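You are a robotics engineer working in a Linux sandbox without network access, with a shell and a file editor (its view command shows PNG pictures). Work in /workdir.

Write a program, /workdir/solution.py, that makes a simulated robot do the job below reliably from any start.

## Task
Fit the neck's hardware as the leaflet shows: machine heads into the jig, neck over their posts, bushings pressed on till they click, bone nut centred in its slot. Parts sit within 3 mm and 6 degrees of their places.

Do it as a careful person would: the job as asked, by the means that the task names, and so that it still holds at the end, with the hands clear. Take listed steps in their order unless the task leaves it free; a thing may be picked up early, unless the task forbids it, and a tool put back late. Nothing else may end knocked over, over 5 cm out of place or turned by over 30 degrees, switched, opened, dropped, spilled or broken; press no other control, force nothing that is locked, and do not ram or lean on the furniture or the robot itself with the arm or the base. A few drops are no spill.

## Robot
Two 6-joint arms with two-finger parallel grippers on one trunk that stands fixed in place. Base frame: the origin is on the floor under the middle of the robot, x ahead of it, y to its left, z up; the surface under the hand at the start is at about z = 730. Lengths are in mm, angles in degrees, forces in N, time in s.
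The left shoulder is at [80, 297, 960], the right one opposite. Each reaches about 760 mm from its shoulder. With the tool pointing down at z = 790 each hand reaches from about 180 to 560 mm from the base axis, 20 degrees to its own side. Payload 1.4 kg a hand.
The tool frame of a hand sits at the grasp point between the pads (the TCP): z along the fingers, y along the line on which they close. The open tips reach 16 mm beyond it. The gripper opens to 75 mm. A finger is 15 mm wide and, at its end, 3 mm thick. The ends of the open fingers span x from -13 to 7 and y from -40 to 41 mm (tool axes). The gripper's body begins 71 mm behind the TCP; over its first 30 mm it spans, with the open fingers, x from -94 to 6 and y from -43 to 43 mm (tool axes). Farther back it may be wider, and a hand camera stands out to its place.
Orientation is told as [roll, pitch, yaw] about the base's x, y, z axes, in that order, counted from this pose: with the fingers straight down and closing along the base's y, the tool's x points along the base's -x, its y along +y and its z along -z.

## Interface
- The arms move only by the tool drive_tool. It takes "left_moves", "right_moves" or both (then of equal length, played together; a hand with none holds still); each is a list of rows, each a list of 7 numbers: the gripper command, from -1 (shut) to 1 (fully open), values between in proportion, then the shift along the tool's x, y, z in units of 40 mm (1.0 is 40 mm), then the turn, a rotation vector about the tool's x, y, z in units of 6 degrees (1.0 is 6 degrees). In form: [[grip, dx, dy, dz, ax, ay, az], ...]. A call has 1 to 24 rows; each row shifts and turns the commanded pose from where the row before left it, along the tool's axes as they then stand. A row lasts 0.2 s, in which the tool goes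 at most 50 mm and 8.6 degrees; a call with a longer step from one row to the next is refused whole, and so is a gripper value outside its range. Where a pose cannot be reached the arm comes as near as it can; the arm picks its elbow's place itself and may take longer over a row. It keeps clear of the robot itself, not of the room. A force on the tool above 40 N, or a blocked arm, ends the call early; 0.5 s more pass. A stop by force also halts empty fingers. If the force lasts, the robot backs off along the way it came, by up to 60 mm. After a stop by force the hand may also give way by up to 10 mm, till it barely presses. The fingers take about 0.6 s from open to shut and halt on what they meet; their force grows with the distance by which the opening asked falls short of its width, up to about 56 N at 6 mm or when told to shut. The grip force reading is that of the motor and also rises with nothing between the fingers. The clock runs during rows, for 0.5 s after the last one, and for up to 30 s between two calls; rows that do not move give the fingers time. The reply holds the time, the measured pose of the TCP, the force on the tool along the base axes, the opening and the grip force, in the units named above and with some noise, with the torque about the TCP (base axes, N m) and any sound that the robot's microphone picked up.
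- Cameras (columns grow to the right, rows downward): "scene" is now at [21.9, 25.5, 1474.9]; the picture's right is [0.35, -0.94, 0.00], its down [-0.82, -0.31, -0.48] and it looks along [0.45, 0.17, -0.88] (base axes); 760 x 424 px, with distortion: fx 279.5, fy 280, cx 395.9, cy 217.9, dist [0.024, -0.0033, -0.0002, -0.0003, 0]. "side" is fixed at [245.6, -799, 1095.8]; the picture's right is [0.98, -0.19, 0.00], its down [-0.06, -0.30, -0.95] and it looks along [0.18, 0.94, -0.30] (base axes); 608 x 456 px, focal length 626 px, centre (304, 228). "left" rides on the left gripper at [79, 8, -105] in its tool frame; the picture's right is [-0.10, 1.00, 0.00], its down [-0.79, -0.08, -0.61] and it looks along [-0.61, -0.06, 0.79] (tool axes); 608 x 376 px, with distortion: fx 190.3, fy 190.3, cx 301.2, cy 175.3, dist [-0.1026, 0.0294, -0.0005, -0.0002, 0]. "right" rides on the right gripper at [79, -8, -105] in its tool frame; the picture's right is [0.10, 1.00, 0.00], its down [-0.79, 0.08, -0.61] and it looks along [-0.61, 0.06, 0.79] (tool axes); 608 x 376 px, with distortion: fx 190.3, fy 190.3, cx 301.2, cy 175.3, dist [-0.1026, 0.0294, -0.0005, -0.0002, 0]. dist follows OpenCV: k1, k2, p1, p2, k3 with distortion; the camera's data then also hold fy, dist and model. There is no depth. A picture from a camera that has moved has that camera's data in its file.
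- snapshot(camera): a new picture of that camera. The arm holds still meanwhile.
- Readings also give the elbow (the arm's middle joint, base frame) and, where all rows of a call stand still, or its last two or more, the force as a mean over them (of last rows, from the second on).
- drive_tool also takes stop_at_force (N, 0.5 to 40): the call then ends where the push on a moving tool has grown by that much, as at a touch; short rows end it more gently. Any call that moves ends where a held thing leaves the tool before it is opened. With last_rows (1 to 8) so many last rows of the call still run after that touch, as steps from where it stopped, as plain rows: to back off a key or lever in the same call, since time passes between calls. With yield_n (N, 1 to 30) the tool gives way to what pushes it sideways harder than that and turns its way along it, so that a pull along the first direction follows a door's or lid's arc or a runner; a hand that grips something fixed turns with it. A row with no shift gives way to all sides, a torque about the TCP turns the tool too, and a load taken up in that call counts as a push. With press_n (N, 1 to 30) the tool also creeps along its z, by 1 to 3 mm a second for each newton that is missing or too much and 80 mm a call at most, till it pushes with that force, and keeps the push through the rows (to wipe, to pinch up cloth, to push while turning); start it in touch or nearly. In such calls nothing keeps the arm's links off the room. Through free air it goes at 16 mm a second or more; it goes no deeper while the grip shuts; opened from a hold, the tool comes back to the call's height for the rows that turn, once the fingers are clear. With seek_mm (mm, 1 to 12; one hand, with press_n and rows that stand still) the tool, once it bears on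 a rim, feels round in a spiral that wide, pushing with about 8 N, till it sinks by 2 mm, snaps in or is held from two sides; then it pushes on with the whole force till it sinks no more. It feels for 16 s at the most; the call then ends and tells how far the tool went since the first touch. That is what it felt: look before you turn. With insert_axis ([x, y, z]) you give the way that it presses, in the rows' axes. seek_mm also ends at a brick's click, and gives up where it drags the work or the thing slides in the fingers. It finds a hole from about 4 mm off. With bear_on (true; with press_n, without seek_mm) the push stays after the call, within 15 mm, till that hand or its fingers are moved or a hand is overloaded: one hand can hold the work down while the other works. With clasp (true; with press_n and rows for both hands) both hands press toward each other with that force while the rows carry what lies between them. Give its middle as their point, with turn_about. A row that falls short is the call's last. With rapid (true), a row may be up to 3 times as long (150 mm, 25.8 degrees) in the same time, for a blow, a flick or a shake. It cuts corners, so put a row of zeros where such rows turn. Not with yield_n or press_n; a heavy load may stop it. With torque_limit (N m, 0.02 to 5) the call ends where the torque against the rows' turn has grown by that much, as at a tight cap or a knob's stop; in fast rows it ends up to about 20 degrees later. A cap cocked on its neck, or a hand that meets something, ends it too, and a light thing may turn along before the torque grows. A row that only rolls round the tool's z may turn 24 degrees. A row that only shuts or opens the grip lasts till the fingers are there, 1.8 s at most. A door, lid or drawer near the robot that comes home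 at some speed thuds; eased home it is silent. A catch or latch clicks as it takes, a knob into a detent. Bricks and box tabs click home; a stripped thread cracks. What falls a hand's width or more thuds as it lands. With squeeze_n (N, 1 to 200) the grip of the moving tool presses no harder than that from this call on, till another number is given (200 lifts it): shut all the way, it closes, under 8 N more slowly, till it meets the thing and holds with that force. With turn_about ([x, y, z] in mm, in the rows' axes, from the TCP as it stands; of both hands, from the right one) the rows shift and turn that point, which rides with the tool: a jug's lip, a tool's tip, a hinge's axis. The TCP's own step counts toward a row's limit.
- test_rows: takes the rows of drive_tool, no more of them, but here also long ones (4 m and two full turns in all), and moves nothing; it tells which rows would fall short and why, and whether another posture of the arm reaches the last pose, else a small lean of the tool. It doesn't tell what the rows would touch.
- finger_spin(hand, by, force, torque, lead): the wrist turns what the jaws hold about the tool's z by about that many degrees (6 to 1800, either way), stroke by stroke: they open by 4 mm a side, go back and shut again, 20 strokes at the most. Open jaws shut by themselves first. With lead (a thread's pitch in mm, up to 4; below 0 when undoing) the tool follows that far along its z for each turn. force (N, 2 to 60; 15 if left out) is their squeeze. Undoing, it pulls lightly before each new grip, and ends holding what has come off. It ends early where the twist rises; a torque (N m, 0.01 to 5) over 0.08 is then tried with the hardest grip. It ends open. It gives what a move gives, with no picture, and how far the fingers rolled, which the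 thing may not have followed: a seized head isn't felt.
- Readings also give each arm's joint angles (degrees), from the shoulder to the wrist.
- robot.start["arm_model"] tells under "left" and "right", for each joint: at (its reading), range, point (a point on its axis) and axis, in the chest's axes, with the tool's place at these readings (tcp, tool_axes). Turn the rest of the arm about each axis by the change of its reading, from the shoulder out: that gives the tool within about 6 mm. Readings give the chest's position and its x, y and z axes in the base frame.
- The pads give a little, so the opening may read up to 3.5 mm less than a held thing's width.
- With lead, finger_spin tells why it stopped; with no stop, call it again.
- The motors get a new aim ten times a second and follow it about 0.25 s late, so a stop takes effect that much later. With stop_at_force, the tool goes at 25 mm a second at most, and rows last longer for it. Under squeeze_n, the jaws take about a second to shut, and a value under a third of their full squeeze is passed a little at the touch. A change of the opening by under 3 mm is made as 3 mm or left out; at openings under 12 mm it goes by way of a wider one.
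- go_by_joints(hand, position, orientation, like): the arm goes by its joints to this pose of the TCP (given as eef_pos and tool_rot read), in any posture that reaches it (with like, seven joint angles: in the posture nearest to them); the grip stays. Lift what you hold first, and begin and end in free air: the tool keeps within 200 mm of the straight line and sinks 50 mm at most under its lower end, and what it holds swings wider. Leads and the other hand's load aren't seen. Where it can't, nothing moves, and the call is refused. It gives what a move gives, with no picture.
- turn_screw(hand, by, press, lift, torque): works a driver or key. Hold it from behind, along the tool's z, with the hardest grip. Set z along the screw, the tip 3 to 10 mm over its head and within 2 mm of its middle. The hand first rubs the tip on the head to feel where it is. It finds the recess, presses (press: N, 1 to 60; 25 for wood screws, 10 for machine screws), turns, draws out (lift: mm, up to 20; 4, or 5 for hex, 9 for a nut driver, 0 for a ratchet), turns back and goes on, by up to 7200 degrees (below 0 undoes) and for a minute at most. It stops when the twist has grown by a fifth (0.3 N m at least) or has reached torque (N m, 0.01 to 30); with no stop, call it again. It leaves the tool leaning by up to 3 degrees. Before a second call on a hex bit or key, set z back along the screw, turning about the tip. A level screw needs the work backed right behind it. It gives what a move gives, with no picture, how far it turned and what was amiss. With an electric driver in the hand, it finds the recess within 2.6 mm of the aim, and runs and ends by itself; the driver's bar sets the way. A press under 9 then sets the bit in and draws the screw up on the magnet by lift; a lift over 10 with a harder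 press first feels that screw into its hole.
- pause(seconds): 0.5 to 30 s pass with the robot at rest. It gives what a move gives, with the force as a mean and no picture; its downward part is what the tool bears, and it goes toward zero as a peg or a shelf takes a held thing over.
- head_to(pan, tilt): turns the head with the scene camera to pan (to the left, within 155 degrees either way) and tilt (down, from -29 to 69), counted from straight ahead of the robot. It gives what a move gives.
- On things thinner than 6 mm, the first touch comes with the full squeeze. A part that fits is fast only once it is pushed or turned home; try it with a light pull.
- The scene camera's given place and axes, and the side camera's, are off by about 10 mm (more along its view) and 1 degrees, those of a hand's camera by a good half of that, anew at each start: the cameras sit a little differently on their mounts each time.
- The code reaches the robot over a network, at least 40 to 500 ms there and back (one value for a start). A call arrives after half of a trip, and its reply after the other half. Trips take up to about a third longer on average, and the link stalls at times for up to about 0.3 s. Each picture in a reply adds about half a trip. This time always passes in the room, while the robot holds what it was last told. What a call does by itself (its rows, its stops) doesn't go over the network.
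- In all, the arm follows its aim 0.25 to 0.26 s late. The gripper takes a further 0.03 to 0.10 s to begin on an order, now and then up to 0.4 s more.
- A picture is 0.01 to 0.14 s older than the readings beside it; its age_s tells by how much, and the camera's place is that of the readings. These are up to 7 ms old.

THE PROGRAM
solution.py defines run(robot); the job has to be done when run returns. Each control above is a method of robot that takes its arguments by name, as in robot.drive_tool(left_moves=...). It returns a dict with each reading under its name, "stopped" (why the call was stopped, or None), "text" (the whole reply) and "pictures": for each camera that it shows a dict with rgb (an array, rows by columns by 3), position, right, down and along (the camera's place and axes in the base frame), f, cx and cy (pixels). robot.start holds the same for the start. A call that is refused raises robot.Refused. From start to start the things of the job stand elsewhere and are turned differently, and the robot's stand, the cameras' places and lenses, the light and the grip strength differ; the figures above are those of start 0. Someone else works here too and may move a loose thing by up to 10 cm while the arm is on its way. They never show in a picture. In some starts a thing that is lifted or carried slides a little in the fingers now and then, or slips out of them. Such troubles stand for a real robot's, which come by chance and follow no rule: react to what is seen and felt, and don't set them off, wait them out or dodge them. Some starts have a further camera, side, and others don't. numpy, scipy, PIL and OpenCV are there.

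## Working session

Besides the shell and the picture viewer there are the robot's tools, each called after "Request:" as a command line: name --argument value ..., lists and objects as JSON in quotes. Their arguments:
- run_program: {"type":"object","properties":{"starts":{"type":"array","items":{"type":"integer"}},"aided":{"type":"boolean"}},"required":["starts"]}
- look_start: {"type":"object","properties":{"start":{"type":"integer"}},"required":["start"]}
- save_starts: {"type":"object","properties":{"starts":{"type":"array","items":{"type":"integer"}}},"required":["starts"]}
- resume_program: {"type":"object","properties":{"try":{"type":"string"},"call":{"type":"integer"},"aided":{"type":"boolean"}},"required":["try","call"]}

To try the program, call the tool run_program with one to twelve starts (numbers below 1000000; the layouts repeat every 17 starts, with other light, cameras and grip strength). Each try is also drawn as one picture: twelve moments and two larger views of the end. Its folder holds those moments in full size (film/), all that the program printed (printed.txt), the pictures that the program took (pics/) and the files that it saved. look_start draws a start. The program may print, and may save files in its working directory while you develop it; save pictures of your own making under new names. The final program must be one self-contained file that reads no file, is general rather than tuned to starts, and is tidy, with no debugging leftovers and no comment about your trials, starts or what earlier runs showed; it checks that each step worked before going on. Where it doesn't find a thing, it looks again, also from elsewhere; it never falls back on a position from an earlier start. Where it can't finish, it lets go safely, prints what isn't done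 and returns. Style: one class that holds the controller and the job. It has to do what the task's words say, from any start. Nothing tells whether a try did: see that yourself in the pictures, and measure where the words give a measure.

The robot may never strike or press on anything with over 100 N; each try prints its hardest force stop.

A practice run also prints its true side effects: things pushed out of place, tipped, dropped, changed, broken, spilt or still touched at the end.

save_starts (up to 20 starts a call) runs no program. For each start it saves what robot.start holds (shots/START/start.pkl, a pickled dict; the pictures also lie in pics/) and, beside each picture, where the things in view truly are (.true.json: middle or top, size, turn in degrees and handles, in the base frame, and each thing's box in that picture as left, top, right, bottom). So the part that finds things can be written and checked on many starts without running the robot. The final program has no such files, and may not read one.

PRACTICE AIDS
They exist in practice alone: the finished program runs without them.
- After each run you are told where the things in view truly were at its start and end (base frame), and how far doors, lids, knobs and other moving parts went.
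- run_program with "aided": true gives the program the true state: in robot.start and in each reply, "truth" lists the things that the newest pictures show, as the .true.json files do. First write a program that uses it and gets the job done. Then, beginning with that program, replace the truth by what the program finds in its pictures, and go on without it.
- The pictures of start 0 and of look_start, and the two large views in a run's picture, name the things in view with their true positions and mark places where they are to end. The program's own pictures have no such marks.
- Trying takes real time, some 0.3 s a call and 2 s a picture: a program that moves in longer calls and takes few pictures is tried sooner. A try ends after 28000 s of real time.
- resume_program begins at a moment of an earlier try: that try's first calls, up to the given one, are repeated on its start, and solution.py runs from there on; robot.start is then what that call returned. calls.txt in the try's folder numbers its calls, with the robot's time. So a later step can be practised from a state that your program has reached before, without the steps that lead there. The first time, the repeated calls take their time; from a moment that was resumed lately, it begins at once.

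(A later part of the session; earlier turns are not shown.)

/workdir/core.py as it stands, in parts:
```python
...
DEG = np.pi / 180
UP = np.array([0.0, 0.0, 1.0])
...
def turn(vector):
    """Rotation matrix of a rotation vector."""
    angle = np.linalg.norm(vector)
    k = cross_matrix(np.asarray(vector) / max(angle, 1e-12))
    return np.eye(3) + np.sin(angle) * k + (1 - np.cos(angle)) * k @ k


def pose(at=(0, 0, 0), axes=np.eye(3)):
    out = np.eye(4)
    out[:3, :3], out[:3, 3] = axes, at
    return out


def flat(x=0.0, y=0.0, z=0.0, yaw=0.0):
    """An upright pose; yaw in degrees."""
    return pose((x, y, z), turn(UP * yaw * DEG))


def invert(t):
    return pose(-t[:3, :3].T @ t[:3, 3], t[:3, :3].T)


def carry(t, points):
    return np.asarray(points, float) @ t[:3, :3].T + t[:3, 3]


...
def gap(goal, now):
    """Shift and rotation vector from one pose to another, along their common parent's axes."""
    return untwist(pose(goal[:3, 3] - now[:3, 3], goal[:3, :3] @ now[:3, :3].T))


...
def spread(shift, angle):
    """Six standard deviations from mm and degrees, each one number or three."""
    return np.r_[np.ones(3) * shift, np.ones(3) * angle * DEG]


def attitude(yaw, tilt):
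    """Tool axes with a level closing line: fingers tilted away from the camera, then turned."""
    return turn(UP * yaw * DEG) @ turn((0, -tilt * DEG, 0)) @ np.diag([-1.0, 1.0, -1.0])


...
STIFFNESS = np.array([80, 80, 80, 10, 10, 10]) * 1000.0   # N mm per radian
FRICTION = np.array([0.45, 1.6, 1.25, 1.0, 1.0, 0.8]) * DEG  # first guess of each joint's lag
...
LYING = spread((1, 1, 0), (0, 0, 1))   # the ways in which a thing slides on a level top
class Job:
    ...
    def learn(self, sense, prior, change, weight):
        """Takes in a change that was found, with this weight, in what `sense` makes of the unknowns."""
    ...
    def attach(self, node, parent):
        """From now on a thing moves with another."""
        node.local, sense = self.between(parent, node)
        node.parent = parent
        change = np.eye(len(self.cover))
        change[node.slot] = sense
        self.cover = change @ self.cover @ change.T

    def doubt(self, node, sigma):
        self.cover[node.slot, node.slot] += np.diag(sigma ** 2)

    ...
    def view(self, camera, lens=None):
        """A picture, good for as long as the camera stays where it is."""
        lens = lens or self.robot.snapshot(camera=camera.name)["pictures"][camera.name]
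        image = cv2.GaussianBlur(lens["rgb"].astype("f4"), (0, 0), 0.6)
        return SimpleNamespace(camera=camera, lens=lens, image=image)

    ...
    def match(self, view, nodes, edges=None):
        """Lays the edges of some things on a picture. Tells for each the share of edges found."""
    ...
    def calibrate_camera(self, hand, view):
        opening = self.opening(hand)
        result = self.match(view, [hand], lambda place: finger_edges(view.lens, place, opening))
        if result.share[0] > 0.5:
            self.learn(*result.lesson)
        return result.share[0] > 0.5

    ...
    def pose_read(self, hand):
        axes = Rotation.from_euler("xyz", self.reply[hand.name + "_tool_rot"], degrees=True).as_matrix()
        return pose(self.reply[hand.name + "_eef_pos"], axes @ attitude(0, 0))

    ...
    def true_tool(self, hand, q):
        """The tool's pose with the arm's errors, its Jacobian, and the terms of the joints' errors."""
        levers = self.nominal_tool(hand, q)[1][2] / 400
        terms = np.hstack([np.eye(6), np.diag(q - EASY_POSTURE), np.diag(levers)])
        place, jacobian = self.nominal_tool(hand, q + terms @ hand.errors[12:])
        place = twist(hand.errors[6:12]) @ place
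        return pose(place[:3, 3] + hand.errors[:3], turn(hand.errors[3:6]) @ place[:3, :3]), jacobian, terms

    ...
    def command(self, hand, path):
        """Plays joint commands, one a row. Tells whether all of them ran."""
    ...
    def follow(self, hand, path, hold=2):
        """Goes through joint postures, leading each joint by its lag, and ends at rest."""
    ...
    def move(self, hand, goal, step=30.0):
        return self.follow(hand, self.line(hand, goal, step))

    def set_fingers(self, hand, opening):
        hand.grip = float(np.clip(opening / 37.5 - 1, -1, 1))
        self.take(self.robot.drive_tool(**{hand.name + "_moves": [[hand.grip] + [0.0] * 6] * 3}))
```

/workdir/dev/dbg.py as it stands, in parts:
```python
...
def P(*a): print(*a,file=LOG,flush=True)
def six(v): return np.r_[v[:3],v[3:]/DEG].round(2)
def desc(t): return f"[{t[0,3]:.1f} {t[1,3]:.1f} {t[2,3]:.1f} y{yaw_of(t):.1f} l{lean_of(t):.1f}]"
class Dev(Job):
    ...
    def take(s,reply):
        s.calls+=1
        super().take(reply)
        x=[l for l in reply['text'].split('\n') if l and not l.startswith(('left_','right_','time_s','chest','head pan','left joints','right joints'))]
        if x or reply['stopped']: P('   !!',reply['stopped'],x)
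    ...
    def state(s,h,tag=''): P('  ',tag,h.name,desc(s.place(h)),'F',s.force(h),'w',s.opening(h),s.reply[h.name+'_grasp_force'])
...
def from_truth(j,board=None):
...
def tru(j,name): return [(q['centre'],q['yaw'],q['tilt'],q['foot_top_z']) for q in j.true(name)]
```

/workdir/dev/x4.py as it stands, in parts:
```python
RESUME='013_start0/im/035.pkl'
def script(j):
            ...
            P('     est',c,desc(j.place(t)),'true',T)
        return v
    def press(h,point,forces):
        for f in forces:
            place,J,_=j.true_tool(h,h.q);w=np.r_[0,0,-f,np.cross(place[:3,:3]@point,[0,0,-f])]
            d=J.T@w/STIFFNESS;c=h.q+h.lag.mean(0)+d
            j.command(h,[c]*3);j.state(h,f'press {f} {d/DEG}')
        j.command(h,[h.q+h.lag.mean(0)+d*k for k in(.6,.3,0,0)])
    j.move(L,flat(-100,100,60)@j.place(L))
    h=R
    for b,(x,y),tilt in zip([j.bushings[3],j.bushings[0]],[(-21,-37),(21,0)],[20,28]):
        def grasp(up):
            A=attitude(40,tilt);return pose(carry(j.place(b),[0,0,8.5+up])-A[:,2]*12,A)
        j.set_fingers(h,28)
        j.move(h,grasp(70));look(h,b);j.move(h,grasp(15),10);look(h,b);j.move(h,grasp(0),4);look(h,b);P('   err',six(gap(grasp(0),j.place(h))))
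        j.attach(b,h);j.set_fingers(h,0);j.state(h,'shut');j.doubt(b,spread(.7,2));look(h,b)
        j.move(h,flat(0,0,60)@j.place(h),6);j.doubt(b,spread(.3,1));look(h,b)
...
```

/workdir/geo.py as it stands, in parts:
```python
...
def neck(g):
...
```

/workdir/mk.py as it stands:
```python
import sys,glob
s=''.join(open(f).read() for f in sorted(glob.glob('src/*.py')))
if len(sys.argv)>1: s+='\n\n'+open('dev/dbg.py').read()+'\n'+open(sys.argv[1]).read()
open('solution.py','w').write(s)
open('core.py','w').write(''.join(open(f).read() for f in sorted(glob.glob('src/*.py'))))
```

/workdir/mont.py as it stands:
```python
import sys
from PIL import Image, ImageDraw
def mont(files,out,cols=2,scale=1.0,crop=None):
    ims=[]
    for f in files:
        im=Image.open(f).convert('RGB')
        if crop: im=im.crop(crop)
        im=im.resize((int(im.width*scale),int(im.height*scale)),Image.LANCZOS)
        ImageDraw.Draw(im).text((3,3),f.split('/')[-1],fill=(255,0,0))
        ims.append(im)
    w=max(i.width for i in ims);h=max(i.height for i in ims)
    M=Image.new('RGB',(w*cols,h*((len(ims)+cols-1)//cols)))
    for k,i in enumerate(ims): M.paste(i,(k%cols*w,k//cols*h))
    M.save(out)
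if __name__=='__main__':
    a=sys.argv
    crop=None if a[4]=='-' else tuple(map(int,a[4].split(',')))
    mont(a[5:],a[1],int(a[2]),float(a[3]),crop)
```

Request:
resume_program --try "013_start0" --call 182 --aided true

```text
start 0: the program ran to its end; ended at 459 s after 131 calls; force stops 0; side effects: none; picture: runs/014_start0/film.png
truly, at the start (base frame, mm): maple guitar neck middle [276.0, 147.0, 765.0], turned -90.0 degrees; treble machine head middle [370.0, 77.0, 757.0], turned -86.0 degrees; treble machine head middle [370.0, 26.0, 757.0], turned -95.0 degrees; treble machine head middle [302.0, -215.0, 757.0], turned -4.0 degrees; bass machine head middle [370.0, -80.0, 757.0], turned -86.0 degrees; bass machine head middle [363.0, -249.0, 750.0], turned 171.0 degrees; bass machine head middle [370.0, -187.0, 757.0], turned -88.0 degrees; bone string nut middle [373.0, 270.0, 752.0], turned -90.0 degrees; brass bushing middle [352.0, 212.0, 752.0], turned 90.0 degrees; brass bushing middle [352.0, 172.0, 752.0], turned 90.0 degrees; brass bushing middle [352.0, 132.0, 752.0], turned 90.0 degrees; brass bushing middle [394.0, 212.0, 752.0], turned 90.0 degrees; brass bushing middle [394.0, 172.0, 752.0], turned 90.0 degrees; brass bushing middle [394.0, 132.0, 752.0], turned 90.0 degrees; green job board middle [394.0, 150.0, 741.0], turned -90.0 degrees; headstock jig middle [490.0, 156.0, 758.0], turned -90.0 degrees
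truly, at the end (base frame, mm): maple guitar neck middle [489.0, 148.0, 777.0], turned -90.0 degrees; treble machine head middle [453.0, -132.0, 772.0], turned -89.0 degrees; treble machine head middle [453.0, -95.0, 772.0], turned -90.0 degrees; treble machine head middle [302.0, -215.0, 757.0], turned -4.0 degrees; bass machine head middle [527.0, -132.0, 772.0], turned -90.0 degrees; bass machine head middle [359.0, -246.0, 748.0], turned 170.0 degrees; bass machine head middle [527.0, -95.0, 772.0], turned -90.0 degrees; bone string nut middle [489.0, 0.0, 789.0], turned -89.0 degrees; brass bushing middle [352.0, 212.0, 752.0], turned 90.0 degrees; brass bushing middle [352.0, 172.0, 752.0], turned 90.0 degrees; brass bushing middle [352.0, 132.0, 752.0], turned 90.0 degrees; brass bushing middle [394.0, 212.0, 752.0], turned 90.0 degrees; brass bushing middle [394.0, 172.0, 752.0], turned 90.0 degrees; brass bushing middle [394.0, 132.0, 752.0], turned 90.0 degrees; headstock jig middle [490.0, 156.0, 758.0], turned -90.0 degrees; green job board middle [394.0, 150.0, 741.0], turned -90.0 degrees
```

```bash
cd /workdir && cut -c1-200 runs/014_start0/log.txt | grep -v -e "'board'" > v/l.txt; head -42 v/l.txt; echo ...; tail -75 v/l.txt
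```

```text
   !! None ['right hand out of reach, approached as far as the arm can: row 9 (row 9: the arm would meet the other arm; short by 23.0 mm and 2.0 degrees)']
VIEW 0 right t=260.4 call=186 cpu=0 [378.1 60.8 849.6 y-137.6 l165.0]
   match ['bush'] [0.97] [52.] surp 0.4 [ 0.08 -0.12 -0.08  0.02  0.07  0.  ]
     est [352.04 131.94 751.95] [352.0 131.9 747.0 y-0.0 l0.0] true [([352.0, 132.0, 752.0], 90.0, 0, [747.0, 757.0])]
   !! None ['right hand out of reach, approached as far as the arm can: row 1 (row 1: the arm would meet the other arm; short by 25.0 mm and 1.0 degrees)']
VIEW 1 right t=262.4 call=188 cpu=1 [379.6 60.9 850.2 y-137.9 l164.6]
   match ['bush'] [0.99] [52.] surp 0.4 [ 0.05 -0.08 -0.05  0.02  0.06  0.  ]
     est [352.07 131.9  751.93] [352.1 131.9 746.9 y-0.0 l0.0] true [([352.0, 132.0, 752.0], 90.0, 0, [747.0, 757.0])]
   !! None ['right hand out of reach, approached as far as the arm can: row 1 (row 1: the arm would meet the other arm; short by 22.0 mm and 1.0 degrees)']
VIEW 2 right t=264.1 call=190 cpu=2 [379.5 61.0 850.4 y-137.8 l164.7]
   match ['bush'] [1.] [52.] surp 0.1 [ 0.01  0.01 -0.   -0.02  0.01 -0.  ]
     est [352.09 131.9  751.93] [352.1 131.9 746.9 y-0.0 l0.1] true [([352.0, 132.0, 752.0], 90.0, 0, [747.0, 757.0])]
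   err [-30.57  68.19 -83.62   5.42  -1.86  -1.25]
   shut right [379.6 61.3 850.3 y-138.1 l164.7] F [-2.8 -2.8 -0.2] w 0.0 43.3
VIEW 3 right t=266.2 call=192 cpu=2 [379.6 61.3 850.3 y-138.1 l164.7]
   match ['bush'] [1.] [52.] surp 0.4 [-0.14 -0.17 -0.16  0.19 -0.23  0.  ]
     est [352.22 132.   751.79] [352.2 132.0 746.8 y-0.1 l0.3] true [([352.0, 132.0, 752.0], 90.0, 0, [747.0, 757.0])]
VIEW 4 right t=270.4 call=194 cpu=3 [382.4 65.8 902.3 y-138.4 l164.2]
   match ['bush'] [0.] [52.] surp 0.0 [ 0. -0.  0.  0. -0.  0.]
     est [356.51 137.15 803.5 ] [356.6 137.2 798.5 y-0.6 l0.8] true [([352.0, 132.0, 752.0], 90.0, 0, [747.0, 757.0])]
VIEW 5 right t=275.0 call=196 cpu=4 [464.8 -204.3 921.2 y-159.4 l164.8]
   match ['bush'] [0.] [31.] surp 0.0 [ 0. -0.  0.  0. -0.  0.]
     est [ 464.28 -128.86  821.74] [464.3 -128.9 816.7 y-21.7 l0.4] true [([394.0, 132.0, 752.0], 90.0, 0, [747.0, 757.0])]
   off [-4.4   0.8  45.08 -0.3   0.04 -1.32]
   28 right [471.9 -201.4 895.8 y-159.0 l163.5] F [ 0.5 -0.3  0.6] w 0.0 43.1
VIEW 6 right t=278.4 call=198 cpu=4 [471.9 -201.4 895.8 y-159.0 l163.5]
   match ['bush'] [0.] [29.] surp 0.0 [ 0. -0.  0.  0. -0.  0.]
     est [ 474.33 -125.22  797.8 ] [474.5 -125.2 792.8 y-21.3 l1.6] true [([394.0, 132.0, 752.0], 90.0, 0, [747.0, 757.0])]
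   off [ 5.65  4.39 21.03  0.33 -1.27 -0.91]
   23 right [470.3 -202.1 892.1 y-158.7 l164.1] F [1.6 0.6 0.6] w 0.0 43.3
VIEW 7 right t=280.9 call=200 cpu=5 [470.3 -202.1 892.1 y-158.7 l164.1]
   match ['bush'] [0.] [28.] surp 0.0 [ 0.  0.  0. -0.  0. -0.]
     est [ 470.68 -126.4   793.49] [470.7 -126.4 788.5 y-21.0 l0.8] true [([394.0, 132.0, 752.0], 90.0, 0, [747.0, 757.0])]
   off [ 1.93  3.19 16.73  0.02 -0.62 -0.62]
   23 right [470.0 -203.5 892.0 y-158.5 l164.2] F [ 1.2  0.3 -0.1] w 0.0 42.9
VIEW 8 right t=283.6 call=202 cpu=6 [470.0 -203.5 892.0 y-158.5 l164.2]
   match ['bush'] [0.] [28.] surp 0.0 [ 0.  0.  0. -0.  0. -0.]
     est [ 469.73 -127.17  793.33] [469.8 -127.2 788.3 y-20.6 l0.8] true [([394.0, 132.0, 752.0], 90.0, 0, [747.0, 757.0])]
   off [ 0.99  2.4  16.56 -0.1  -0.61 -0.24]
   12 right [476.9 -201.5 884.6 y-157.9 l162.8] F [ 0.5 -0.3  0.7] w 0.0 42.8
VIEW 9 right t=286.1 call=204 cpu=6 [476.9 -201.5 884.6 y-157.9 l162.8]
   match ['bush'] [0.] [28.] surp 0.0 [ 0. -0.  0.  0. -0.  0.]
...
   match ['nut'] [0.95] [74.] surp 1.0 [ 0.26  0.68 -0.12 -0.06 -0.05 -0.06]
     est [373.04 270.14 752.03] [373.0 270.1 747.0 y-0.1 l0.1] true [([373.0, 270.0, 752.0], -90.0, 0, [747.0, 757.0])]
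   !! None ['stops so far: 1']
VIEW 40 left t=417.4 call=287 cpu=28 [367.9 269.9 768.1 y179.9 l154.9]
   match ['nut'] [0.67] [70.] surp 0.3 [ 0.08  0.16 -0.03 -0.02 -0.06 -0.04]
     est [373.04 270.17 752.03] [373.1 270.2 747.0 y-0.1 l0.1] true [([373.0, 270.0, 752.0], -90.0, 0, [747.0, 757.0])]
   err [-0.66 -0.42 -1.02  0.05  0.06 -0.02]
   !! None ['stops so far: 1']
   shut left [368.1 270.1 767.9 y-180.0 l154.9] F [ 0.3 -0.6  0.3] w 15.7 55.9
VIEW 41 left t=419.8 call=289 cpu=29 [368.1 270.1 767.9 y-180.0 l154.9]
   match ['nut'] [0.66] [76.] surp 0.6 [ 0.08  0.37  0.01 -0.11 -0.54 -0.49]
     est [373.33 270.1  752.27] [373.4 270.1 747.3 y-0.6 l0.7] true [([373.0, 270.0, 752.0], -90.0, 0, [747.0, 757.0])]
   !! None ['stops so far: 1']
VIEW 42 left t=424.9 call=291 cpu=29 [376.3 269.9 853.4 y-179.8 l152.7]
   match ['nut'] [0.43] [50.] surp 0.2 [-0.01  0.05  0.02 -0.21  0.08 -0.14]
     est [382.3  270.04 838.75] [382.6 270.0 833.8 y-0.7 l3.0] true [([381.0, 270.0, 837.0], -90.0, 2, [831.0, 843.0])]
   !! None ['stops so far: 1']
VIEW 43 left t=429.6 call=293 cpu=30 [484.9 -3.4 861.4 y-178.8 l154.4]
   match ['nut'] [0.47] [48.] surp 0.7 [-0.1  -0.07 -0.11 -0.22 -0.31  0.25]
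     est [488.75  -3.42 845.16] [488.9 -3.5 840.2 y0.5 l1.7] true [([487.0, -3.0, 844.0], -89.0, 1, [839.0, 849.0])]
   off [-0.46 -2.9  55.19 -0.84 -1.45  0.28]
   !! None ['stops so far: 1']
   15 left [481.9 -1.2 823.9 y-179.5 l155.6] F [ 0.7  0.3 -1. ] w 3.6 55.8
VIEW 44 left t=434.2 call=295 cpu=31 [481.9 -1.2 823.9 y-179.5 l155.6]
   match ['nut'] [0.18] [48.] surp 0.4 [-0.03  0.05 -0.05  0.12 -0.14 -0.25]
     est [485.89  -2.13 808.06] [485.9 -2.1 803.1 y0.0 l0.3] true [([484.0, -2.0, 807.0], -90.0, 1, [801.0, 812.0])]
   off [-3.45 -1.55 18.1  -0.15 -0.24 -0.24]
   !! None ['stops so far: 1']
   9 left [485.6 -3.9 820.5 y-179.4 l155.1] F [ 1.5 -0.5 -0.5] w 3.6 56.1
VIEW 45 left t=437.2 call=297 cpu=32 [485.6 -3.9 820.5 y-179.4 l155.1]
   match ['nut'] [0.12] [58.] surp 0.8 [-0.15 -0.02 -0.15 -0.05 -0.77  0.06]
     est [490.71  -3.93 804.98] [490.8 -4.0 800.0 y0.0 l0.9] true [([489.0, -4.0, 804.0], -89.0, 0, [799.0, 809.0])]
   off [ 1.41 -3.4  15.02 -0.52 -0.74 -0.21]
   !! None ['stops so far: 1']
   9 left [482.8 -1.7 818.5 y-179.7 l155.8] F [ 1.  -1.1 -0.2] w 3.6 55.7
VIEW 46 left t=439.6 call=299 cpu=32 [482.8 -1.7 818.5 y-179.7 l155.8]
   match ['nut'] [0.46] [57.] surp 0.5 [-0.03  0.08  0.01 -0.66 -0.05 -0.09]
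     est [487.66  -1.31 802.69] [487.7 -1.4 797.7 y-0.0 l0.6] true [([486.0, -1.0, 801.0], -89.0, 1, [796.0, 807.0])]
   off [-1.69 -0.77 12.73 -0.58 -0.07 -0.26]
   !! None ['stops so far: 1']
   0 left [485.3 -2.0 808.3 y-179.8 l155.3] F [0.2 1.2 0.7] w 3.6 55.9
VIEW 47 left t=442.6 call=301 cpu=33 [485.3 -2.0 808.3 y-179.8 l155.3]
   match ['nut'] [0.46] [35.] surp 0.3 [-0.01 -0.02  0.    0.05 -0.01  0.26]
     est [490.85  -0.85 792.89] [490.9 -0.8 787.9 y0.5 l0.7] true [([489.0, 0.0, 792.0], -89.0, 1, [786.0, 797.0])]
   off [ 1.55 -0.28  2.94  0.02 -0.62  0.23]
   !! None ['stops so far: 1']
   -6 left [485.7 -1.9 807.8 y-179.9 l155.2] F [-0.2  0.   3.2] w 3.6 56.3
VIEW 48 left t=445.2 call=303 cpu=34 [485.7 -1.9 807.8 y-179.9 l155.2]
   match ['nut'] [0.46] [35.] surp 0.2 [-0.01 -0.01 -0.    0.01 -0.01  0.17]
     est [490.89  -0.92 792.34] [491.0 -0.9 787.3 y0.4 l0.7] true [([489.0, -1.0, 791.0], -89.0, 1, [786.0, 796.0])]
   off [ 1.6  -0.34  2.39  0.01 -0.68  0.17]
   !! None ['stops so far: 1']
   press 5 [ 0.    1.78  1.04  1.4  -0.64  0.02] left [484.8 -1.9 807.0 y-180.0 l155.4] F [0.8 0.3 1.7] w 3.6 56.0
   !! None ['stops so far: 1']
   press 10 [ 0.    3.55  2.07  2.76 -1.28  0.05] left [484.0 -2.3 805.6 y-180.0 l155.6] F [ 1.4 -1.3  7.3] w 3.6 56.1
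   !! None ['stops so far: 1']
   press 15 [ 0.    5.32  3.09  4.09 -1.87  0.06] left [482.8 -1.9 804.0 y179.9 l156.0] F [ 0.8 -0.4 11.7] w 3.6 55.6
   !! None ['stops so far: 1']
   press 20 [ 0.    7.07  4.1   5.29 -2.43  0.09] left [481.7 -1.8 802.3 y179.8 l156.2] F [ 1.9 -0.5 16.6] w 3.6 56.5
   !! None ['stops so far: 1']
VIEW 49 left t=452.5 call=309 cpu=34 [485.4 -2.2 808.2 y-179.9 l155.2]
   match ['nut'] [0.69] [35.] surp 1.2 [-0.59 -0.05 -0.83  0.2  -1.27 -0.09]
     est [490.16  -0.95 791.59] [490.3 -0.9 786.6 y0.3 l2.0] true [([489.0, -1.0, 791.0], -89.0, 1, [786.0, 796.0])]
   off [ 0.98 -0.36  1.64  0.22 -1.94  0.09]
   !! None ['stops so far: 1']
VIEW 50 left t=455.1 call=311 cpu=35 [485.7 -1.4 808.2 y-179.9 l155.2]
   match ['nut'] [0.69] [68.] surp 1.9 [-1.22  0.21 -1.41  0.   -0.72  0.01]
     est [488.96  -0.75 790.12] [489.2 -0.7 785.1 y0.3 l2.7] true [([489.0, 0.0, 789.0], -89.0, 0, [784.0, 794.0])]
   off [-0.16 -0.15  0.18  0.21 -2.63  0.09]
   !! None ['stops so far: 1']
VIEW 51 left t=459.0 call=313 cpu=36 [487.3 -3.3 871.0 y-179.5 l154.1]
   match ['nut'] [0.98] [65.] surp 0.7 [-0.19 -0.06 -0.47  0.2   1.15  0.14]
     est [488.89  -0.79 789.67] [489.0 -0.8 784.7 y0.5 l1.6] true [([489.0, 0.0, 789.0], -89.0, 0, [784.0, 794.0])]
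   off [-0.33 -0.18 -0.27  0.39 -1.48  0.22]
end 459.0 cpu 36.337985547
```

```bash
cd /workdir && grep -n -B6 -A3 "stops so far" runs/014_start0/log.txt | head -30 | cut -c1-300; sed -i 's/j.move(L,flat(-100,100,60)@j.place(L))/j.move(L,pose((330,420,930),attitude(20,0)))/; /j.move(R,flat(-80/,$d' dev/x4.py; python - <<'E'
s=open('/workdir/dev/dbg.py').read()
s=s.replace("'left joints','right joints')","'left joints','right joints','stops so far')")
open('/workdir/dev/dbg.py','w').write(s)
E
python mk.py dev/x4.py
```

```text
204-   err [-3.14 -1.98  0.09 -0.66  0.64  0.43]
205-   press 5 [ 0.    1.71  1.05  2.12 -0.25  0.02] right [515.0 -86.5 795.6 y-163.2 l151.5] F [1.6 0.5 1.6] w 8.1 0.0
206-   press 10 [ 0.    3.41  2.09  4.2  -0.48  0.03] right [514.2 -86.6 794.1 y-163.2 l151.7] F [1.2 0.4 8. ] w 8.1 0.8
207-   press 15 [ 0.    5.11  3.13  6.23 -0.69  0.04] right [513.0 -86.5 792.5 y-163.1 l152.0] F [ 0.4  0.4 12.1] w 8.1 0.4
208-   press 20 [ 0.    6.8   4.15  8.18 -0.9   0.05] right [510.8 -87.1 790.0 y-163.1 l152.5] F [ 0.5 -0.6 19.2] w 8.1 0.1
209-   press 25 [ 0.    8.45  5.13  9.92 -1.08  0.07] right [508.4 -86.8 787.8 y-162.9 l152.9] F [ 0.4 -0.6 24.2] w 8.1 0.4
210:   !! stopped in row 3 (right hand): the arm was blocked (hand on something outside); the commanded pose is now the measured one ['stops so far: 1', 'stopped in row 3 (right hand): the arm was blocked (hand on something outside); the commanded pose is now the measured one']
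211-   press 30 [ 0.   10.1   6.1  11.59 -1.25  0.08] right [514.6 -86.1 794.9 y-163.2 l151.5] F [-0.7 -2.4  8.7] w 8.1 0.6
212:   !! None ['stops so far: 1']
213-VIEW 36 right t=396.2 call=277 cpu=25 [515.2 -85.6 796.2 y-163.1 l151.4]
214-   match ['board', 'jig', 'neck'] [1.   0.83 0.74] [ 130.  770. 1551.] surp 2.3 [-1.73  0.79  0.19  0.11  0.11  0.23]
215-   match ['bush'] unseen
216-     est [515.05 -88.52 775.27] [515.1 -88.5 770.3 y-19.6 l1.0] true [([394.0, 132.0, 752.0], 90.0, 0, [747.0, 757.0])]
217-   off [ 4.4   3.98 -1.79  0.12 -0.96  0.26]
218:   !! None ['stops so far: 1']
219-VIEW 37 right t=400.6 call=279 cpu=25 [509.4 -88.2 845.4 y-162.8 l153.9]
220-   match ['board', 'jig', 'neck'] [1.   0.94 0.77] [ 273.  592. 1263.] surp 1.7 [-0.27  0.15  0.46 -0.02 -0.12  0.06]
221-   match ['bush'] unseen
222-     est [515.05 -88.52 775.27] [515.1 -88.5 770.3 y-19.6 l1.0] true [([394.0, 132.0, 752.0], 90.0, 0, [747.0, 757.0])]
223-   off [ 4.41  3.98 -1.8   0.12 -0.96  0.26]
224:   !! None ['stops so far: 1']
225:   !! None ['stops so far: 1']
226:   !! None ['stops so far: 1']
227-VIEW 38 left t=409.7 call=283 cpu=26 [362.6 270.4 843.1 y-179.7 l154.4]
228-   match ['board', 'jig', 'neck'] [1.   0.94 0.85] [ 195. 1069.  988.] surp 1.7 [-1.12  0.51 -1.9  -0.03  0.72 -0.03]
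229-   match ['nut'] [1.] [102.] surp 0.7 [ 0.22  0.37  0.01 -0.02 -0.01 -0.15]
230-     est [373.05 270.08 752.05] [373.0 270.1 747.1 y-0.1 l0.0] true [([373.0, 270.0, 752.0], -90.0, 0, [747.0, 757.0])]
231:   !! None ['stops so far: 1']
232-VIEW 39 left t=413.8 call=285 cpu=27 [363.3 270.3 781.6 y-179.9 l155.3]
233-   match ['board', 'jig', 'neck'] [1.   0.83 0.81] [ 152. 1165.  807.] surp 1.2 [ 0.19  0.18  0.6  -0.04  0.19  0.08]
```

Request:
resume_program --try "013_start0" --call 182 --aided true

```text
start 0: the program ran to its end; ended at 405 s after 96 calls; force stops 0; side effects: none; picture: runs/015_start0/film.png
truly, at the start (base frame, mm): maple guitar neck middle [276.0, 147.0, 765.0], turned -90.0 degrees; treble machine head middle [370.0, 77.0, 757.0], turned -86.0 degrees; treble machine head middle [370.0, 26.0, 757.0], turned -95.0 degrees; treble machine head middle [302.0, -215.0, 757.0], turned -4.0 degrees; bass machine head middle [370.0, -80.0, 757.0], turned -86.0 degrees; bass machine head middle [363.0, -249.0, 750.0], turned 171.0 degrees; bass machine head middle [370.0, -187.0, 757.0], turned -88.0 degrees; bone string nut middle [373.0, 270.0, 752.0], turned -90.0 degrees; brass bushing middle [352.0, 212.0, 752.0], turned 90.0 degrees; brass bushing middle [352.0, 172.0, 752.0], turned 90.0 degrees; brass bushing middle [352.0, 132.0, 752.0], turned 90.0 degrees; brass bushing middle [394.0, 212.0, 752.0], turned 90.0 degrees; brass bushing middle [394.0, 172.0, 752.0], turned 90.0 degrees; brass bushing middle [394.0, 132.0, 752.0], turned 90.0 degrees; green job board middle [394.0, 150.0, 741.0], turned -90.0 degrees; headstock jig middle [490.0, 156.0, 758.0], turned -90.0 degrees
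truly, at the end (base frame, mm): maple guitar neck middle [489.0, 148.0, 777.0], turned -90.0 degrees; treble machine head middle [454.0, -132.0, 772.0], turned -90.0 degrees; treble machine head middle [454.0, -95.0, 772.0], turned -90.0 degrees; treble machine head middle [302.0, -215.0, 757.0], turned -4.0 degrees; bass machine head middle [528.0, -132.0, 772.0], turned -90.0 degrees; bass machine head middle [359.0, -246.0, 748.0], turned 170.0 degrees; bass machine head middle [528.0, -95.0, 772.0], turned -90.0 degrees; bone string nut middle [373.0, 270.0, 752.0], turned -90.0 degrees; brass bushing middle [352.0, 212.0, 752.0], turned 90.0 degrees; brass bushing middle [352.0, 172.0, 752.0], turned 90.0 degrees; brass bushing middle [465.0, -119.0, 785.0], turned 3.0 degrees; brass bushing middle [394.0, 212.0, 752.0], turned 90.0 degrees; brass bushing middle [394.0, 172.0, 752.0], turned 90.0 degrees; brass bushing middle [512.0, -92.0, 778.0], turned 81.0 degrees; headstock jig middle [490.0, 156.0, 758.0], turned -90.0 degrees; white power plug middle [532.0, -364.0, 736.0], turned 91.0 degrees
```

```bash
cd /workdir && cut -c1-200 runs/015_start0/log.txt | grep -v -e "'board'" -e VIEW -e "match" | cut -c1-170 | sed -e 's/\[3[0-9][0-9].[0-9] [0-9. yl-]*\] true/true/' | head -120
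```

```text
     est [351.99 131.91 751.96] true [([352.0, 132.0, 752.0], 90.0, 0, [747.0, 757.0])]
     est [351.96 131.88 751.91] true [([352.0, 132.0, 752.0], 90.0, 0, [747.0, 757.0])]
     est [351.96 131.88 751.9 ] true [([352.0, 132.0, 752.0], 90.0, 0, [747.0, 757.0])]
   err [ 0.55 -1.15  1.28 -0.14 -0.   -0.1 ]
   shut right [348.2 130.2 765.5 y-139.9 l159.9] F [-1.7 -1.6  0.1] w 13.5 55.9
     est [351.63 132.2  751.95] true [([352.0, 133.0, 752.0], 90.0, 2, [747.0, 757.0])]
     est [350.47 129.99 805.38] true [([350.0, 131.0, 805.0], 90.0, 2, [800.0, 811.0])]
     est [ 472.6  -129.28  832.32] [472.7 -129.3 827.3 y-20.0 l0.7] true [([473.0, -129.0, 832.0], 70.0, 1, [827.0, 838.0])]
   off [ 3.69  0.44 55.37  0.22 -0.64 -0.18]
   28 right [466.6 -131.3 817.1 y-160.3 l159.5] F [ 0.4 -0.5  0.1] w 13.5 56.2
     est [ 470.43 -129.92  803.47] [470.4 -129.9 798.5 y-20.0 l0.3] true [([470.0, -130.0, 804.0], 70.0, 1, [799.0, 809.0])]
   off [ 1.46 -0.23 26.49 -0.26 -0.08 -0.19]
   23 right [467.3 -130.6 816.5 y-160.3 l159.2] F [-0.2  0.3  0.8] w 13.5 55.9
     est [ 471.36 -128.88  803.07] [471.4 -128.9 798.1 y-20.0 l0.4] true [([471.0, -129.0, 803.0], 71.0, 1, [798.0, 809.0])]
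   off [ 2.42  0.81 26.07 -0.17 -0.33 -0.15]
   23 right [467.2 -130.3 815.8 y-160.1 l159.0] F [-0.3  0.2  0.1] w 13.5 55.9
     est [ 471.1  -127.64  802.03] [471.1 -127.6 797.0 y-19.7 l0.4] true [([471.0, -128.0, 802.0], 71.0, 1, [797.0, 808.0])]
   off [ 2.16  2.1  25.03  0.13 -0.34  0.13]
   12 right [467.1 -129.9 809.0 y-160.1 l159.0] F [-0.5  0.   4.8] w 13.5 55.6
     est [ 470.99 -127.68  795.39] [471.0 -127.7 790.4 y-19.7 l0.2] true [([471.0, -128.0, 796.0], 71.0, 1, [791.0, 801.0])]
   off [ 2.04  2.06 18.38  0.03 -0.22  0.11]
   6 right [467.3 -130.1 808.3 y-160.1 l158.9] F [-2.3  0.1  9. ] w 13.5 56.0
     est [ 471.55 -127.39  795.19] [471.6 -127.4 790.2 y-19.7 l0.2] true [([471.0, -127.0, 796.0], 71.0, 1, [791.0, 801.0])]
   off [ 2.59  2.35 18.17 -0.04 -0.17  0.08]
   0 right [467.8 -129.1 808.5 y-160.1 l158.4] F [-0.9  0.  11.2] w 13.5 56.4
     est [ 472.02 -127.07  795.13] [472.1 -127.1 790.1 y-19.8 l0.5] true [([472.0, -127.0, 796.0], 71.0, 1, [791.0, 801.0])]
   off [ 3.08  2.68 18.11  0.06 -0.51  0.06]
     est [ 472.13 -126.89  795.35] [472.2 -126.9 790.4 y-19.7 l0.6] true [([470.0, -119.0, 786.0], -39.0, 90, [776.0, 795.0])]
   off [ 3.2   2.86 18.32  0.06 -0.63  0.08]
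     est [ 472.13 -126.89  795.36] [472.2 -126.9 790.4 y-19.7 l0.6] true [([470.0, -119.0, 786.0], -39.0, 90, [776.0, 795.0])]
   off [ 3.18  2.86 18.33  0.06 -0.63  0.07]
   10 right [471.8 -127.2 822.4 y-160.1 l158.6] F [ 0.6 -0.2 -1.1] w 8.8 0.0
     est [ 472.14 -126.89  795.37] [472.2 -126.9 790.4 y-19.7 l0.6] true [([470.0, -119.0, 786.0], -39.0, 90, [776.0, 795.0])]
   err [-0.06 -0.21 -4.54  0.21 -0.46  0.  ]
   10 right [468.1 -128.8 825.0 y-160.1 l158.8] F [-0.4  0.3 -0.2] w 8.8 0.1
     est [ 472.14 -126.89  795.37] [472.2 -126.9 790.4 y-19.7 l0.6] true [([470.0, -119.0, 786.0], -39.0, 90, [776.0, 795.0])]
   err [ 3.86  1.29 -7.85  0.27 -0.61  0.  ]
   0 right [469.0 -128.5 812.8 y-160.1 l158.8] F [-1.   0.3 -0.6] w 8.8 0.0
     est [ 472.14 -126.89  795.37] [472.2 -126.9 790.4 y-19.7 l0.6] true [([470.0, -119.0, 786.0], -39.0, 90, [776.0, 795.0])]
   err [ 2.52  0.73  4.48  0.25 -0.6   0.  ]
   press 5 [ 0.    1.49  0.93  1.22  0.17 -0.05] right [466.7 -128.9 811.1 y-160.0 l159.4] F [-0.1 -1.1 -0.1] w 8.8 0.1
   press 10 [ 0.    2.96  1.85  2.28  0.33 -0.1 ] right [449.0 -137.0 794.4 y-160.0 l163.9] F [-0.2  0.6  5. ] w 8.8 0.1
   press 15 [ 0.    4.21  2.48  1.69  0.5  -0.13] right [448.2 -136.7 792.5 y-159.9 l164.0] F [ 1.1 -0.3 13.7] w 8.8 0.1
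   press 20 [ 0.    5.61  3.29  2.19  0.63 -0.17] right [447.7 -137.2 791.6 y-160.0 l164.2] F [ 0.6  0.1 17.2] w 8.8 0.0
   press 25 [ 0.    7.    4.09  2.62  0.84 -0.23] right [446.2 -137.4 790.0 y-159.9 l164.4] F [-1.   0.3 22.3] w 8.8 0.1
   press 30 [ 0.    8.36  4.87  2.94  0.96 -0.26] right [443.7 -138.4 786.2 y-159.9 l165.1] F [-0.4 -0.5 26.2] w 8.8 0.1
     est [ 472.14 -126.89  795.38] [472.2 -126.9 790.4 y-19.7 l0.6] true [([465.0, -119.0, 785.0], 3.0, 67, [774.0, 796.0])]
   off [ 3.17  2.87 18.32  0.05 -0.62  0.07]
     est [ 472.14 -126.89  795.39] [472.2 -126.9 790.4 y-19.7 l0.6] true [([465.0, -119.0, 785.0], 3.0, 67, [774.0, 796.0])]
   off [ 3.16  2.87 18.32  0.05 -0.62  0.07]
     est [393.95 131.95 751.94] true [([394.0, 132.0, 752.0], 90.0, 0, [747.0, 757.0])]
     est [393.92 131.96 751.91] true [([394.0, 132.0, 752.0], 90.0, 0, [747.0, 757.0])]
     est [393.92 131.97 751.93] true [([394.0, 132.0, 752.0], 90.0, 0, [747.0, 757.0])]
   err [ 1.49 -0.53 -0.16 -0.14  0.05 -0.1 ]
   shut right [388.7 128.8 767.0 y-140.0 l151.8] F [-1.1 -2.1  0. ] w 13.5 56.3
     est [394.05 132.1  752.45] true [([394.0, 133.0, 752.0], 91.0, 5, [746.0, 758.0])]
     est [392.9  130.91 808.04] true [([393.0, 132.0, 808.0], 91.0, 5, [802.0, 814.0])]
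     est [510.55 -91.73 831.68] [510.5 -91.8 826.7 y-19.8 l0.7] true [([510.0, -91.0, 832.0], 72.0, 4, [826.0, 838.0])]
   off [-0.35  0.76 54.63 -0.68  0.31  0.04]
   28 right [502.6 -94.2 816.8 y-160.4 l151.7] F [ 3.   1.1 -0.9] w 13.4 55.8
     est [508.08 -90.86 802.36] [508.0 -90.9 797.4 y-19.5 l0.9] true [([508.0, -91.0, 803.0], 72.0, 3, [797.0, 808.0])]
   off [-2.84  1.64 25.3  -0.67  0.56  0.27]
   23 right [502.9 -93.5 814.4 y-160.6 l151.1] F [ 1.4  1.2 -1.1] w 13.4 55.9
     est [508.7  -89.81 799.95] [508.7 -89.9 794.9 y-19.4 l0.7] true [([508.0, -90.0, 800.0], 72.0, 3, [795.0, 806.0])]
   off [-2.21  2.68 22.9  -0.68  0.36  0.34]
   23 right [502.5 -94.0 812.6 y-160.7 l150.7] F [-0.1  0.2  0.2] w 13.5 56.2
     est [508.54 -90.94 797.88] [508.5 -91.0 792.9 y-19.5 l0.6] true [([508.0, -91.0, 798.0], 72.0, 3, [793.0, 804.0])]
   off [-2.38  1.57 20.83 -0.41  0.39  0.25]
   12 right [503.2 -93.5 809.4 y-160.8 l150.2] F [-0.8  0.1  3.5] w 13.5 56.1
     est [509.65 -90.54 795.29] [509.6 -90.6 790.3 y-19.6 l0.4] true [([509.0, -91.0, 796.0], 72.0, 3, [790.0, 801.0])]
   off [-1.26  1.98 18.23 -0.29  0.27  0.22]
   6 right [504.4 -93.6 809.0 y-161.0 l149.6] F [-4.5 -1.6  8.2] w 13.5 55.6
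     est [510.68 -90.51 795.08] [510.7 -90.5 790.1 y-19.6 l0.1] true [([510.0, -91.0, 796.0], 72.0, 3, [790.0, 801.0])]
   off [-0.21  2.03 18.02 -0.06  0.04  0.17]
   0 right [505.0 -94.6 796.8 y-161.1 l149.2] F [-3.3 -2.1  6.9] w 13.5 56.4
     est [512.12 -92.45 782.45] [512.2 -92.4 777.5 y-19.9 l0.4] true [([512.0, -92.0, 783.0], 72.0, 3, [777.0, 788.0])]
   off [ 1.25  0.08  5.4   0.03 -0.42 -0.12]
     est [512.3  -92.07 782.78] [512.3 -92.1 777.8 y-19.9 l0.5] true [([512.0, -92.0, 782.0], 73.0, 3, [777.0, 788.0])]
   off [ 1.43  0.47  5.72  0.08 -0.48 -0.09]
     est [512.3  -92.07 782.78] [512.3 -92.1 777.8 y-19.9 l0.5] true [([512.0, -92.0, 782.0], 73.0, 3, [777.0, 788.0])]
   off [ 1.41  0.47  5.72  0.07 -0.48 -0.1 ]
   10 right [510.1 -92.4 809.8 y-161.0 l148.9] F [ 1.1 -0.1  0.2] w 9.0 0.0
     est [512.31 -92.07 782.78] [512.3 -92.1 777.8 y-19.9 l0.5] true [([512.0, -92.0, 782.0], 73.0, 3, [777.0, 788.0])]
   err [-0.16 -2.69 -4.84  0.15 -0.03 -0.32]
   10 right [504.2 -95.0 811.4 y-161.0 l149.7] F [-0.4  0.8  0.3] w 9.0 0.1
     est [512.32 -92.08 782.78] [512.4 -92.1 777.8 y-19.9 l0.5] true [([512.0, -92.0, 782.0], 73.0, 3, [777.0, 788.0])]
   err [ 6.05  0.24 -6.9   0.49 -0.83 -0.3 ]
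   0 right [510.7 -92.2 802.3 y-161.0 l148.4] F [ 0.8  0.8 -0.2] w 9.0 0.1
     est [512.32 -92.08 782.78] [512.4 -92.1 777.8 y-19.9 l0.5] true [([512.0, -92.0, 779.0], 82.0, 0, [774.0, 784.0])]
   err [-1.5  -1.72  2.24 -0.05  0.41 -0.17]
   press 5 [ 0.    1.69  1.07  2.52  0.23 -0.1 ] right [509.8 -92.2 800.4 y-161.0 l148.6] F [3.2 0.3 3.4] w 9.0 0.0
   press 10 [ 0.    3.37  2.14  4.97  0.46 -0.19] right [509.1 -92.9 798.5 y-161.0 l148.7] F [ 0.3 -0.2  9.9] w 9.0 0.1
   press 15 [ 0.    5.05  3.19  7.41  0.71 -0.29] right [507.2 -92.5 796.6 y-160.8 l149.2] F [ 1.6 -0.1 12.5] w 9.0 0.1
   press 20 [ 0.    6.7   4.22  9.68  0.92 -0.37] right [505.7 -92.3 794.7 y-160.7 l149.4] F [ 0.7  0.4 19. ] w 9.0 0.1
   !! None ['heard: snap']
   press 25 [ 0.    8.35  5.24 11.93  1.15 -0.47] right [503.2 -93.1 791.1 y-160.7 l149.9] F [ 0.8  0.1 22.5] w 8.8 0.0
   !! stopped in row 3 (right hand): the arm was blocked (hand on something outside); the commanded pose is now the measured one ['stopped in row 3 (right hand): the arm 
   press 30 [ 0.    9.96  6.21 13.94  1.44 -0.57] right [509.4 -91.2 798.6 y-160.8 l148.4] F [-2.9 -2.1  7.9] w 9.0 0.1
     est [512.33 -92.07 782.78] [512.4 -92.1 777.8 y-19.9 l0.5] true [([512.0, -92.0, 778.0], 81.0, 1, [773.0, 783.0])]
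   off [ 1.4   0.48  5.72  0.07 -0.47 -0.1 ]
     est [512.33 -92.08 782.78] [512.4 -92.1 777.8 y-19.9 l0.5] true [([512.0, -92.0, 778.0], 81.0, 0, [773.0, 783.0])]
   off [ 1.39  0.48  5.72  0.07 -0.47 -0.1 ]
end 404.7 cpu 26.710366163
```

```bash
cd /workdir && python mont.py v/m.png 4 1.0 458,130,758,400 runs/015_start0/im/0{02,03,07,08,09,10,11,12,13,16,17,18,21,22,28,29,30,31,35,37}.jpg
```

```text
(no output)
```

View /workdir/v/m.png

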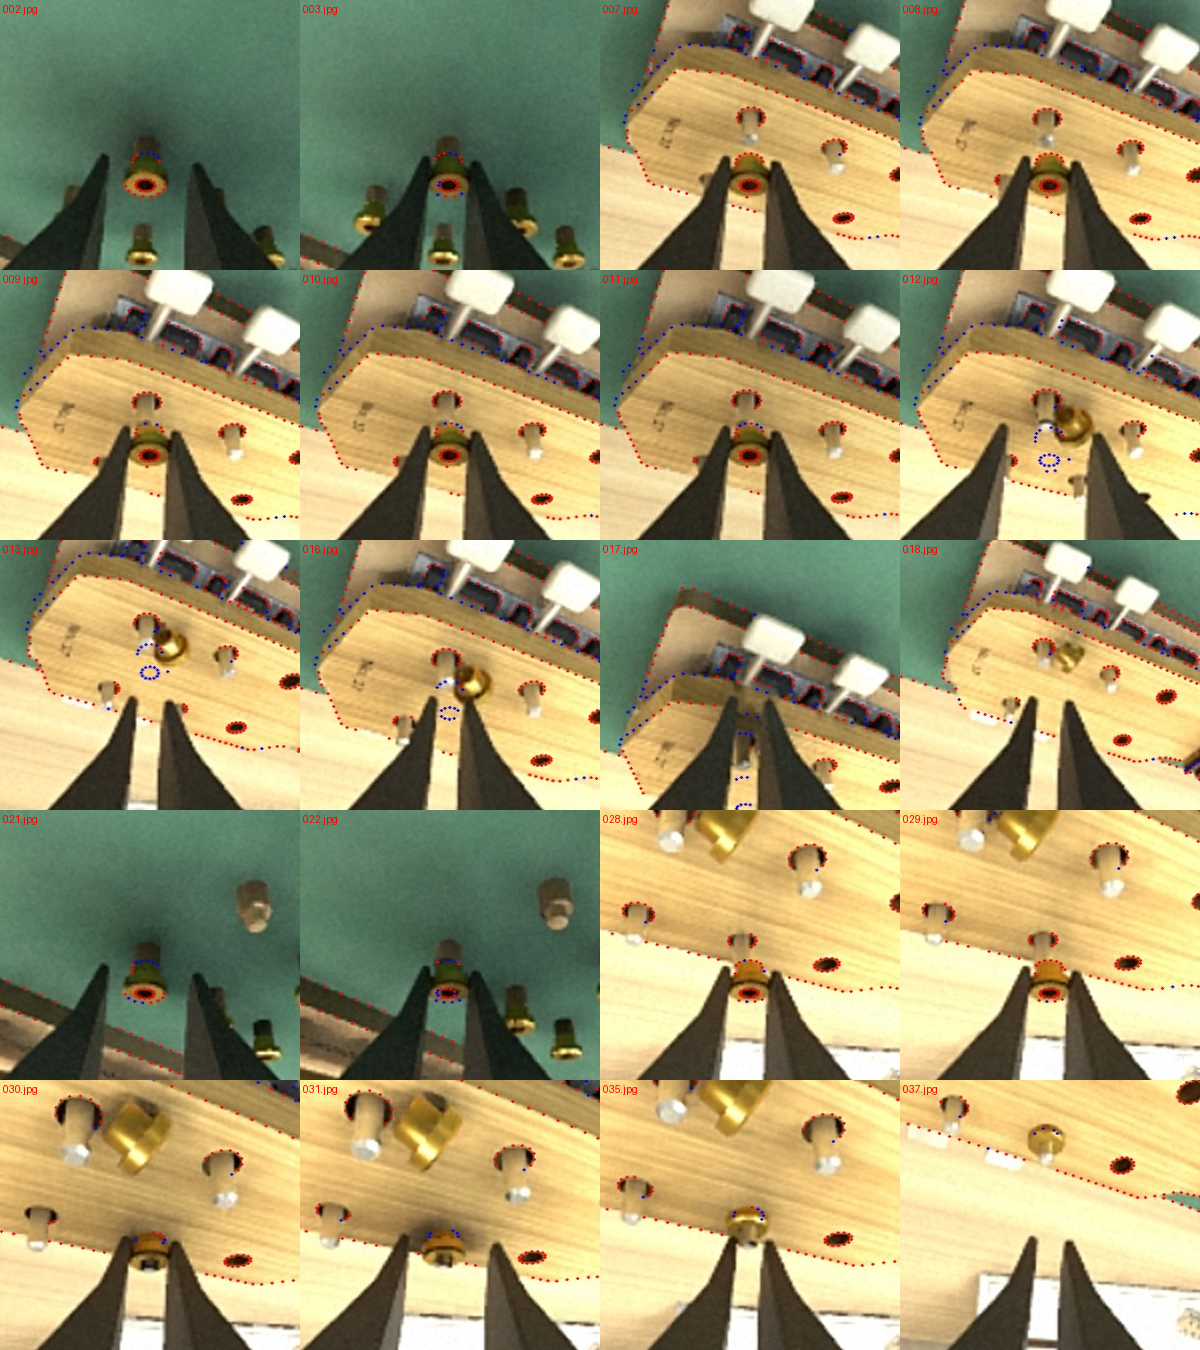

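```bash
cd /workdir
cat > dev/x5.py <<'E'
def script(j):
    from_truth(j);L,R=j.hands
    for hand in j.hands: j.calibrate_camera(hand,j.view(hand.camera,j.robot.start['pictures'][hand.name]))
    def look(h,*more):
        v=j.view(h.camera);r=j.match(v,[j.board,j.jig,j.neck])
        if r.lesson is not None: j.learn(*r.lesson)
        P('    neck',desc(j.place(j.neck)),'jig',desc(j.place(j.jig)),tru(j,'neck'),tru(j,'jig'))
        return v
    def press(h,point,forces,lean=0):
        for f in forces:
            place,J,_=j.true_tool(h,h.q);r=place[:3,3]-h.pivots[0];r[2]=0;F=f*(r/np.linalg.norm(r)*np.tan(lean*DEG)-UP)
            d=J.T@np.r_[F,np.cross(place[:3,:3]@point,F)]/STIFFNESS;c=h.q+h.lag.mean(0)+d
            ok=j.command(h,[c]*3);j.state(h,f'press {f} {d/DEG} {six(gap(h.aim,j.pose_read(h)))}')
            if not ok: return
        j.command(h,[h.q+h.lag.mean(0)+d*k for k in(.6,.3,0,0)])
    P(j.robot.test_rows(left_moves=[[1,0,0,1,0,0,0],[1,-12,0,0,0,0,0]]))
    P(j.robot.test_rows(left_moves=[[1,0,0,1,0,0,0]]))
    P(j.robot.test_rows(left_moves=[[1,6,-4,2,0,0,0]]))
    N=j.place(j.neck)
    j.move(R,pose(carry(N,[20,-20,130]),attitude(30,0)));look(R)
    for t in (20,12):
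        A=turn((0,-t*DEG,0))@attitude(-90,0)
        def g(up): return pose(carry(j.place(j.neck),[0,248,16])-A[:,2]*(2+up),A)
        j.move(L,g(110));look(L);j.move(L,g(35),15);look(L);j.move(L,g(0),5);look(L);P('   err',six(gap(g(0),j.place(L))))
        j.attach(j.neck,L);j.set_fingers(L,0);j.state(L,'shut');j.doubt(j.neck,spread(1,(.3,5,.5)));look(L);look(R)
        j.move(L,flat(0,0,25)@j.place(L),5);j.state(L,'lift');j.doubt(j.neck,spread(1,(2,5,.5)));look(L);look(R)
        j.move(L,flat(30,0,25)@j.place(L),20);j.move(L,flat(-30,0,-25)@j.place(L),20);j.state(L,'lift');j.doubt(j.neck,spread(1,(2,5,.5)));look(L);look(R)
        j.move(L,N@flat(0,0,-2)@invert(j.neck.local),5);j.state(L,'down');j.attach(j.neck,j.board);j.set_fingers(L,75);j.doubt(j.neck,spread(1,(1,5,.5)));look(L);j.move(L,g(60),10);look(R)
    j.move(R,pose((330,-420,930),attitude(-20,0)))
    h=L;h.lag=np.array([-FRICTION,FRICTION]);corner=np.array([5.85,0,16]);A=attitude(0,35)
    def g(up): return pose(carry(j.place(j.jig),[-25,37,16+up])-A@corner,A)
    j.set_fingers(h,37);j.move(h,g(90));look(h);j.move(h,g(40),8);look(h);P(h.q/DEG)
    q0=h.q;rec=[];rs=np.random.RandomState(0)
    for i in range(60):
        a=np.sign(q0-h.q+rs.randn(6)*.3*DEG)*rs.uniform(.9,2.0,6)*FRICTION*([1,1,0,0,0,0],[1,0,1,0,0,0],[1,1,1,1,1,1])[i%3];c=h.q+h.lag.mean(0);q=h.q
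        j.command(h,[c+a,c,c]);rec.append((a,h.q-q,i%3))
    pickle.dump((rec,h.lag),open('rec.pkl','wb'))
    j.move(h,g(12),5);look(h);j.move(h,g(0),3);look(h);P('   err',six(gap(g(0),j.place(h))))
    j.set_fingers(h,0);j.state(h,'shut');J0=j.place(j.jig);H0=j.place(h)
    for d in (20,40,60):
        j.move(h,flat(-d,0,-4)@H0,4);j.state(h,d);j.doubt(j.jig,LYING*[12,4,0,0,0,3]);look(h)
    j.follow(h,[h.q]);j.set_fingers(h,37);j.move(h,flat(0,0,40)@j.place(h),8);j.set_fingers(h,9);look(h)
    h.lag=np.array([-FRICTION,FRICTION]);A=attitude(-25,36)
    def g(up): return pose(carry(j.place(j.jig),[20,64,12+up])-A@corner,A)
    for lean in (0,15,25):
        j.move(h,g(20),8);j.move(h,g(-3),4);P(h.q/DEG);press(h,corner,[5,10,14,17,20,22,24,27],lean);j.doubt(j.jig,LYING*[3,3,0,0,0,1]);look(h)
    j.move(h,g(60),8)
E
python mk.py dev/x5.py
```

```text
(no output)
```

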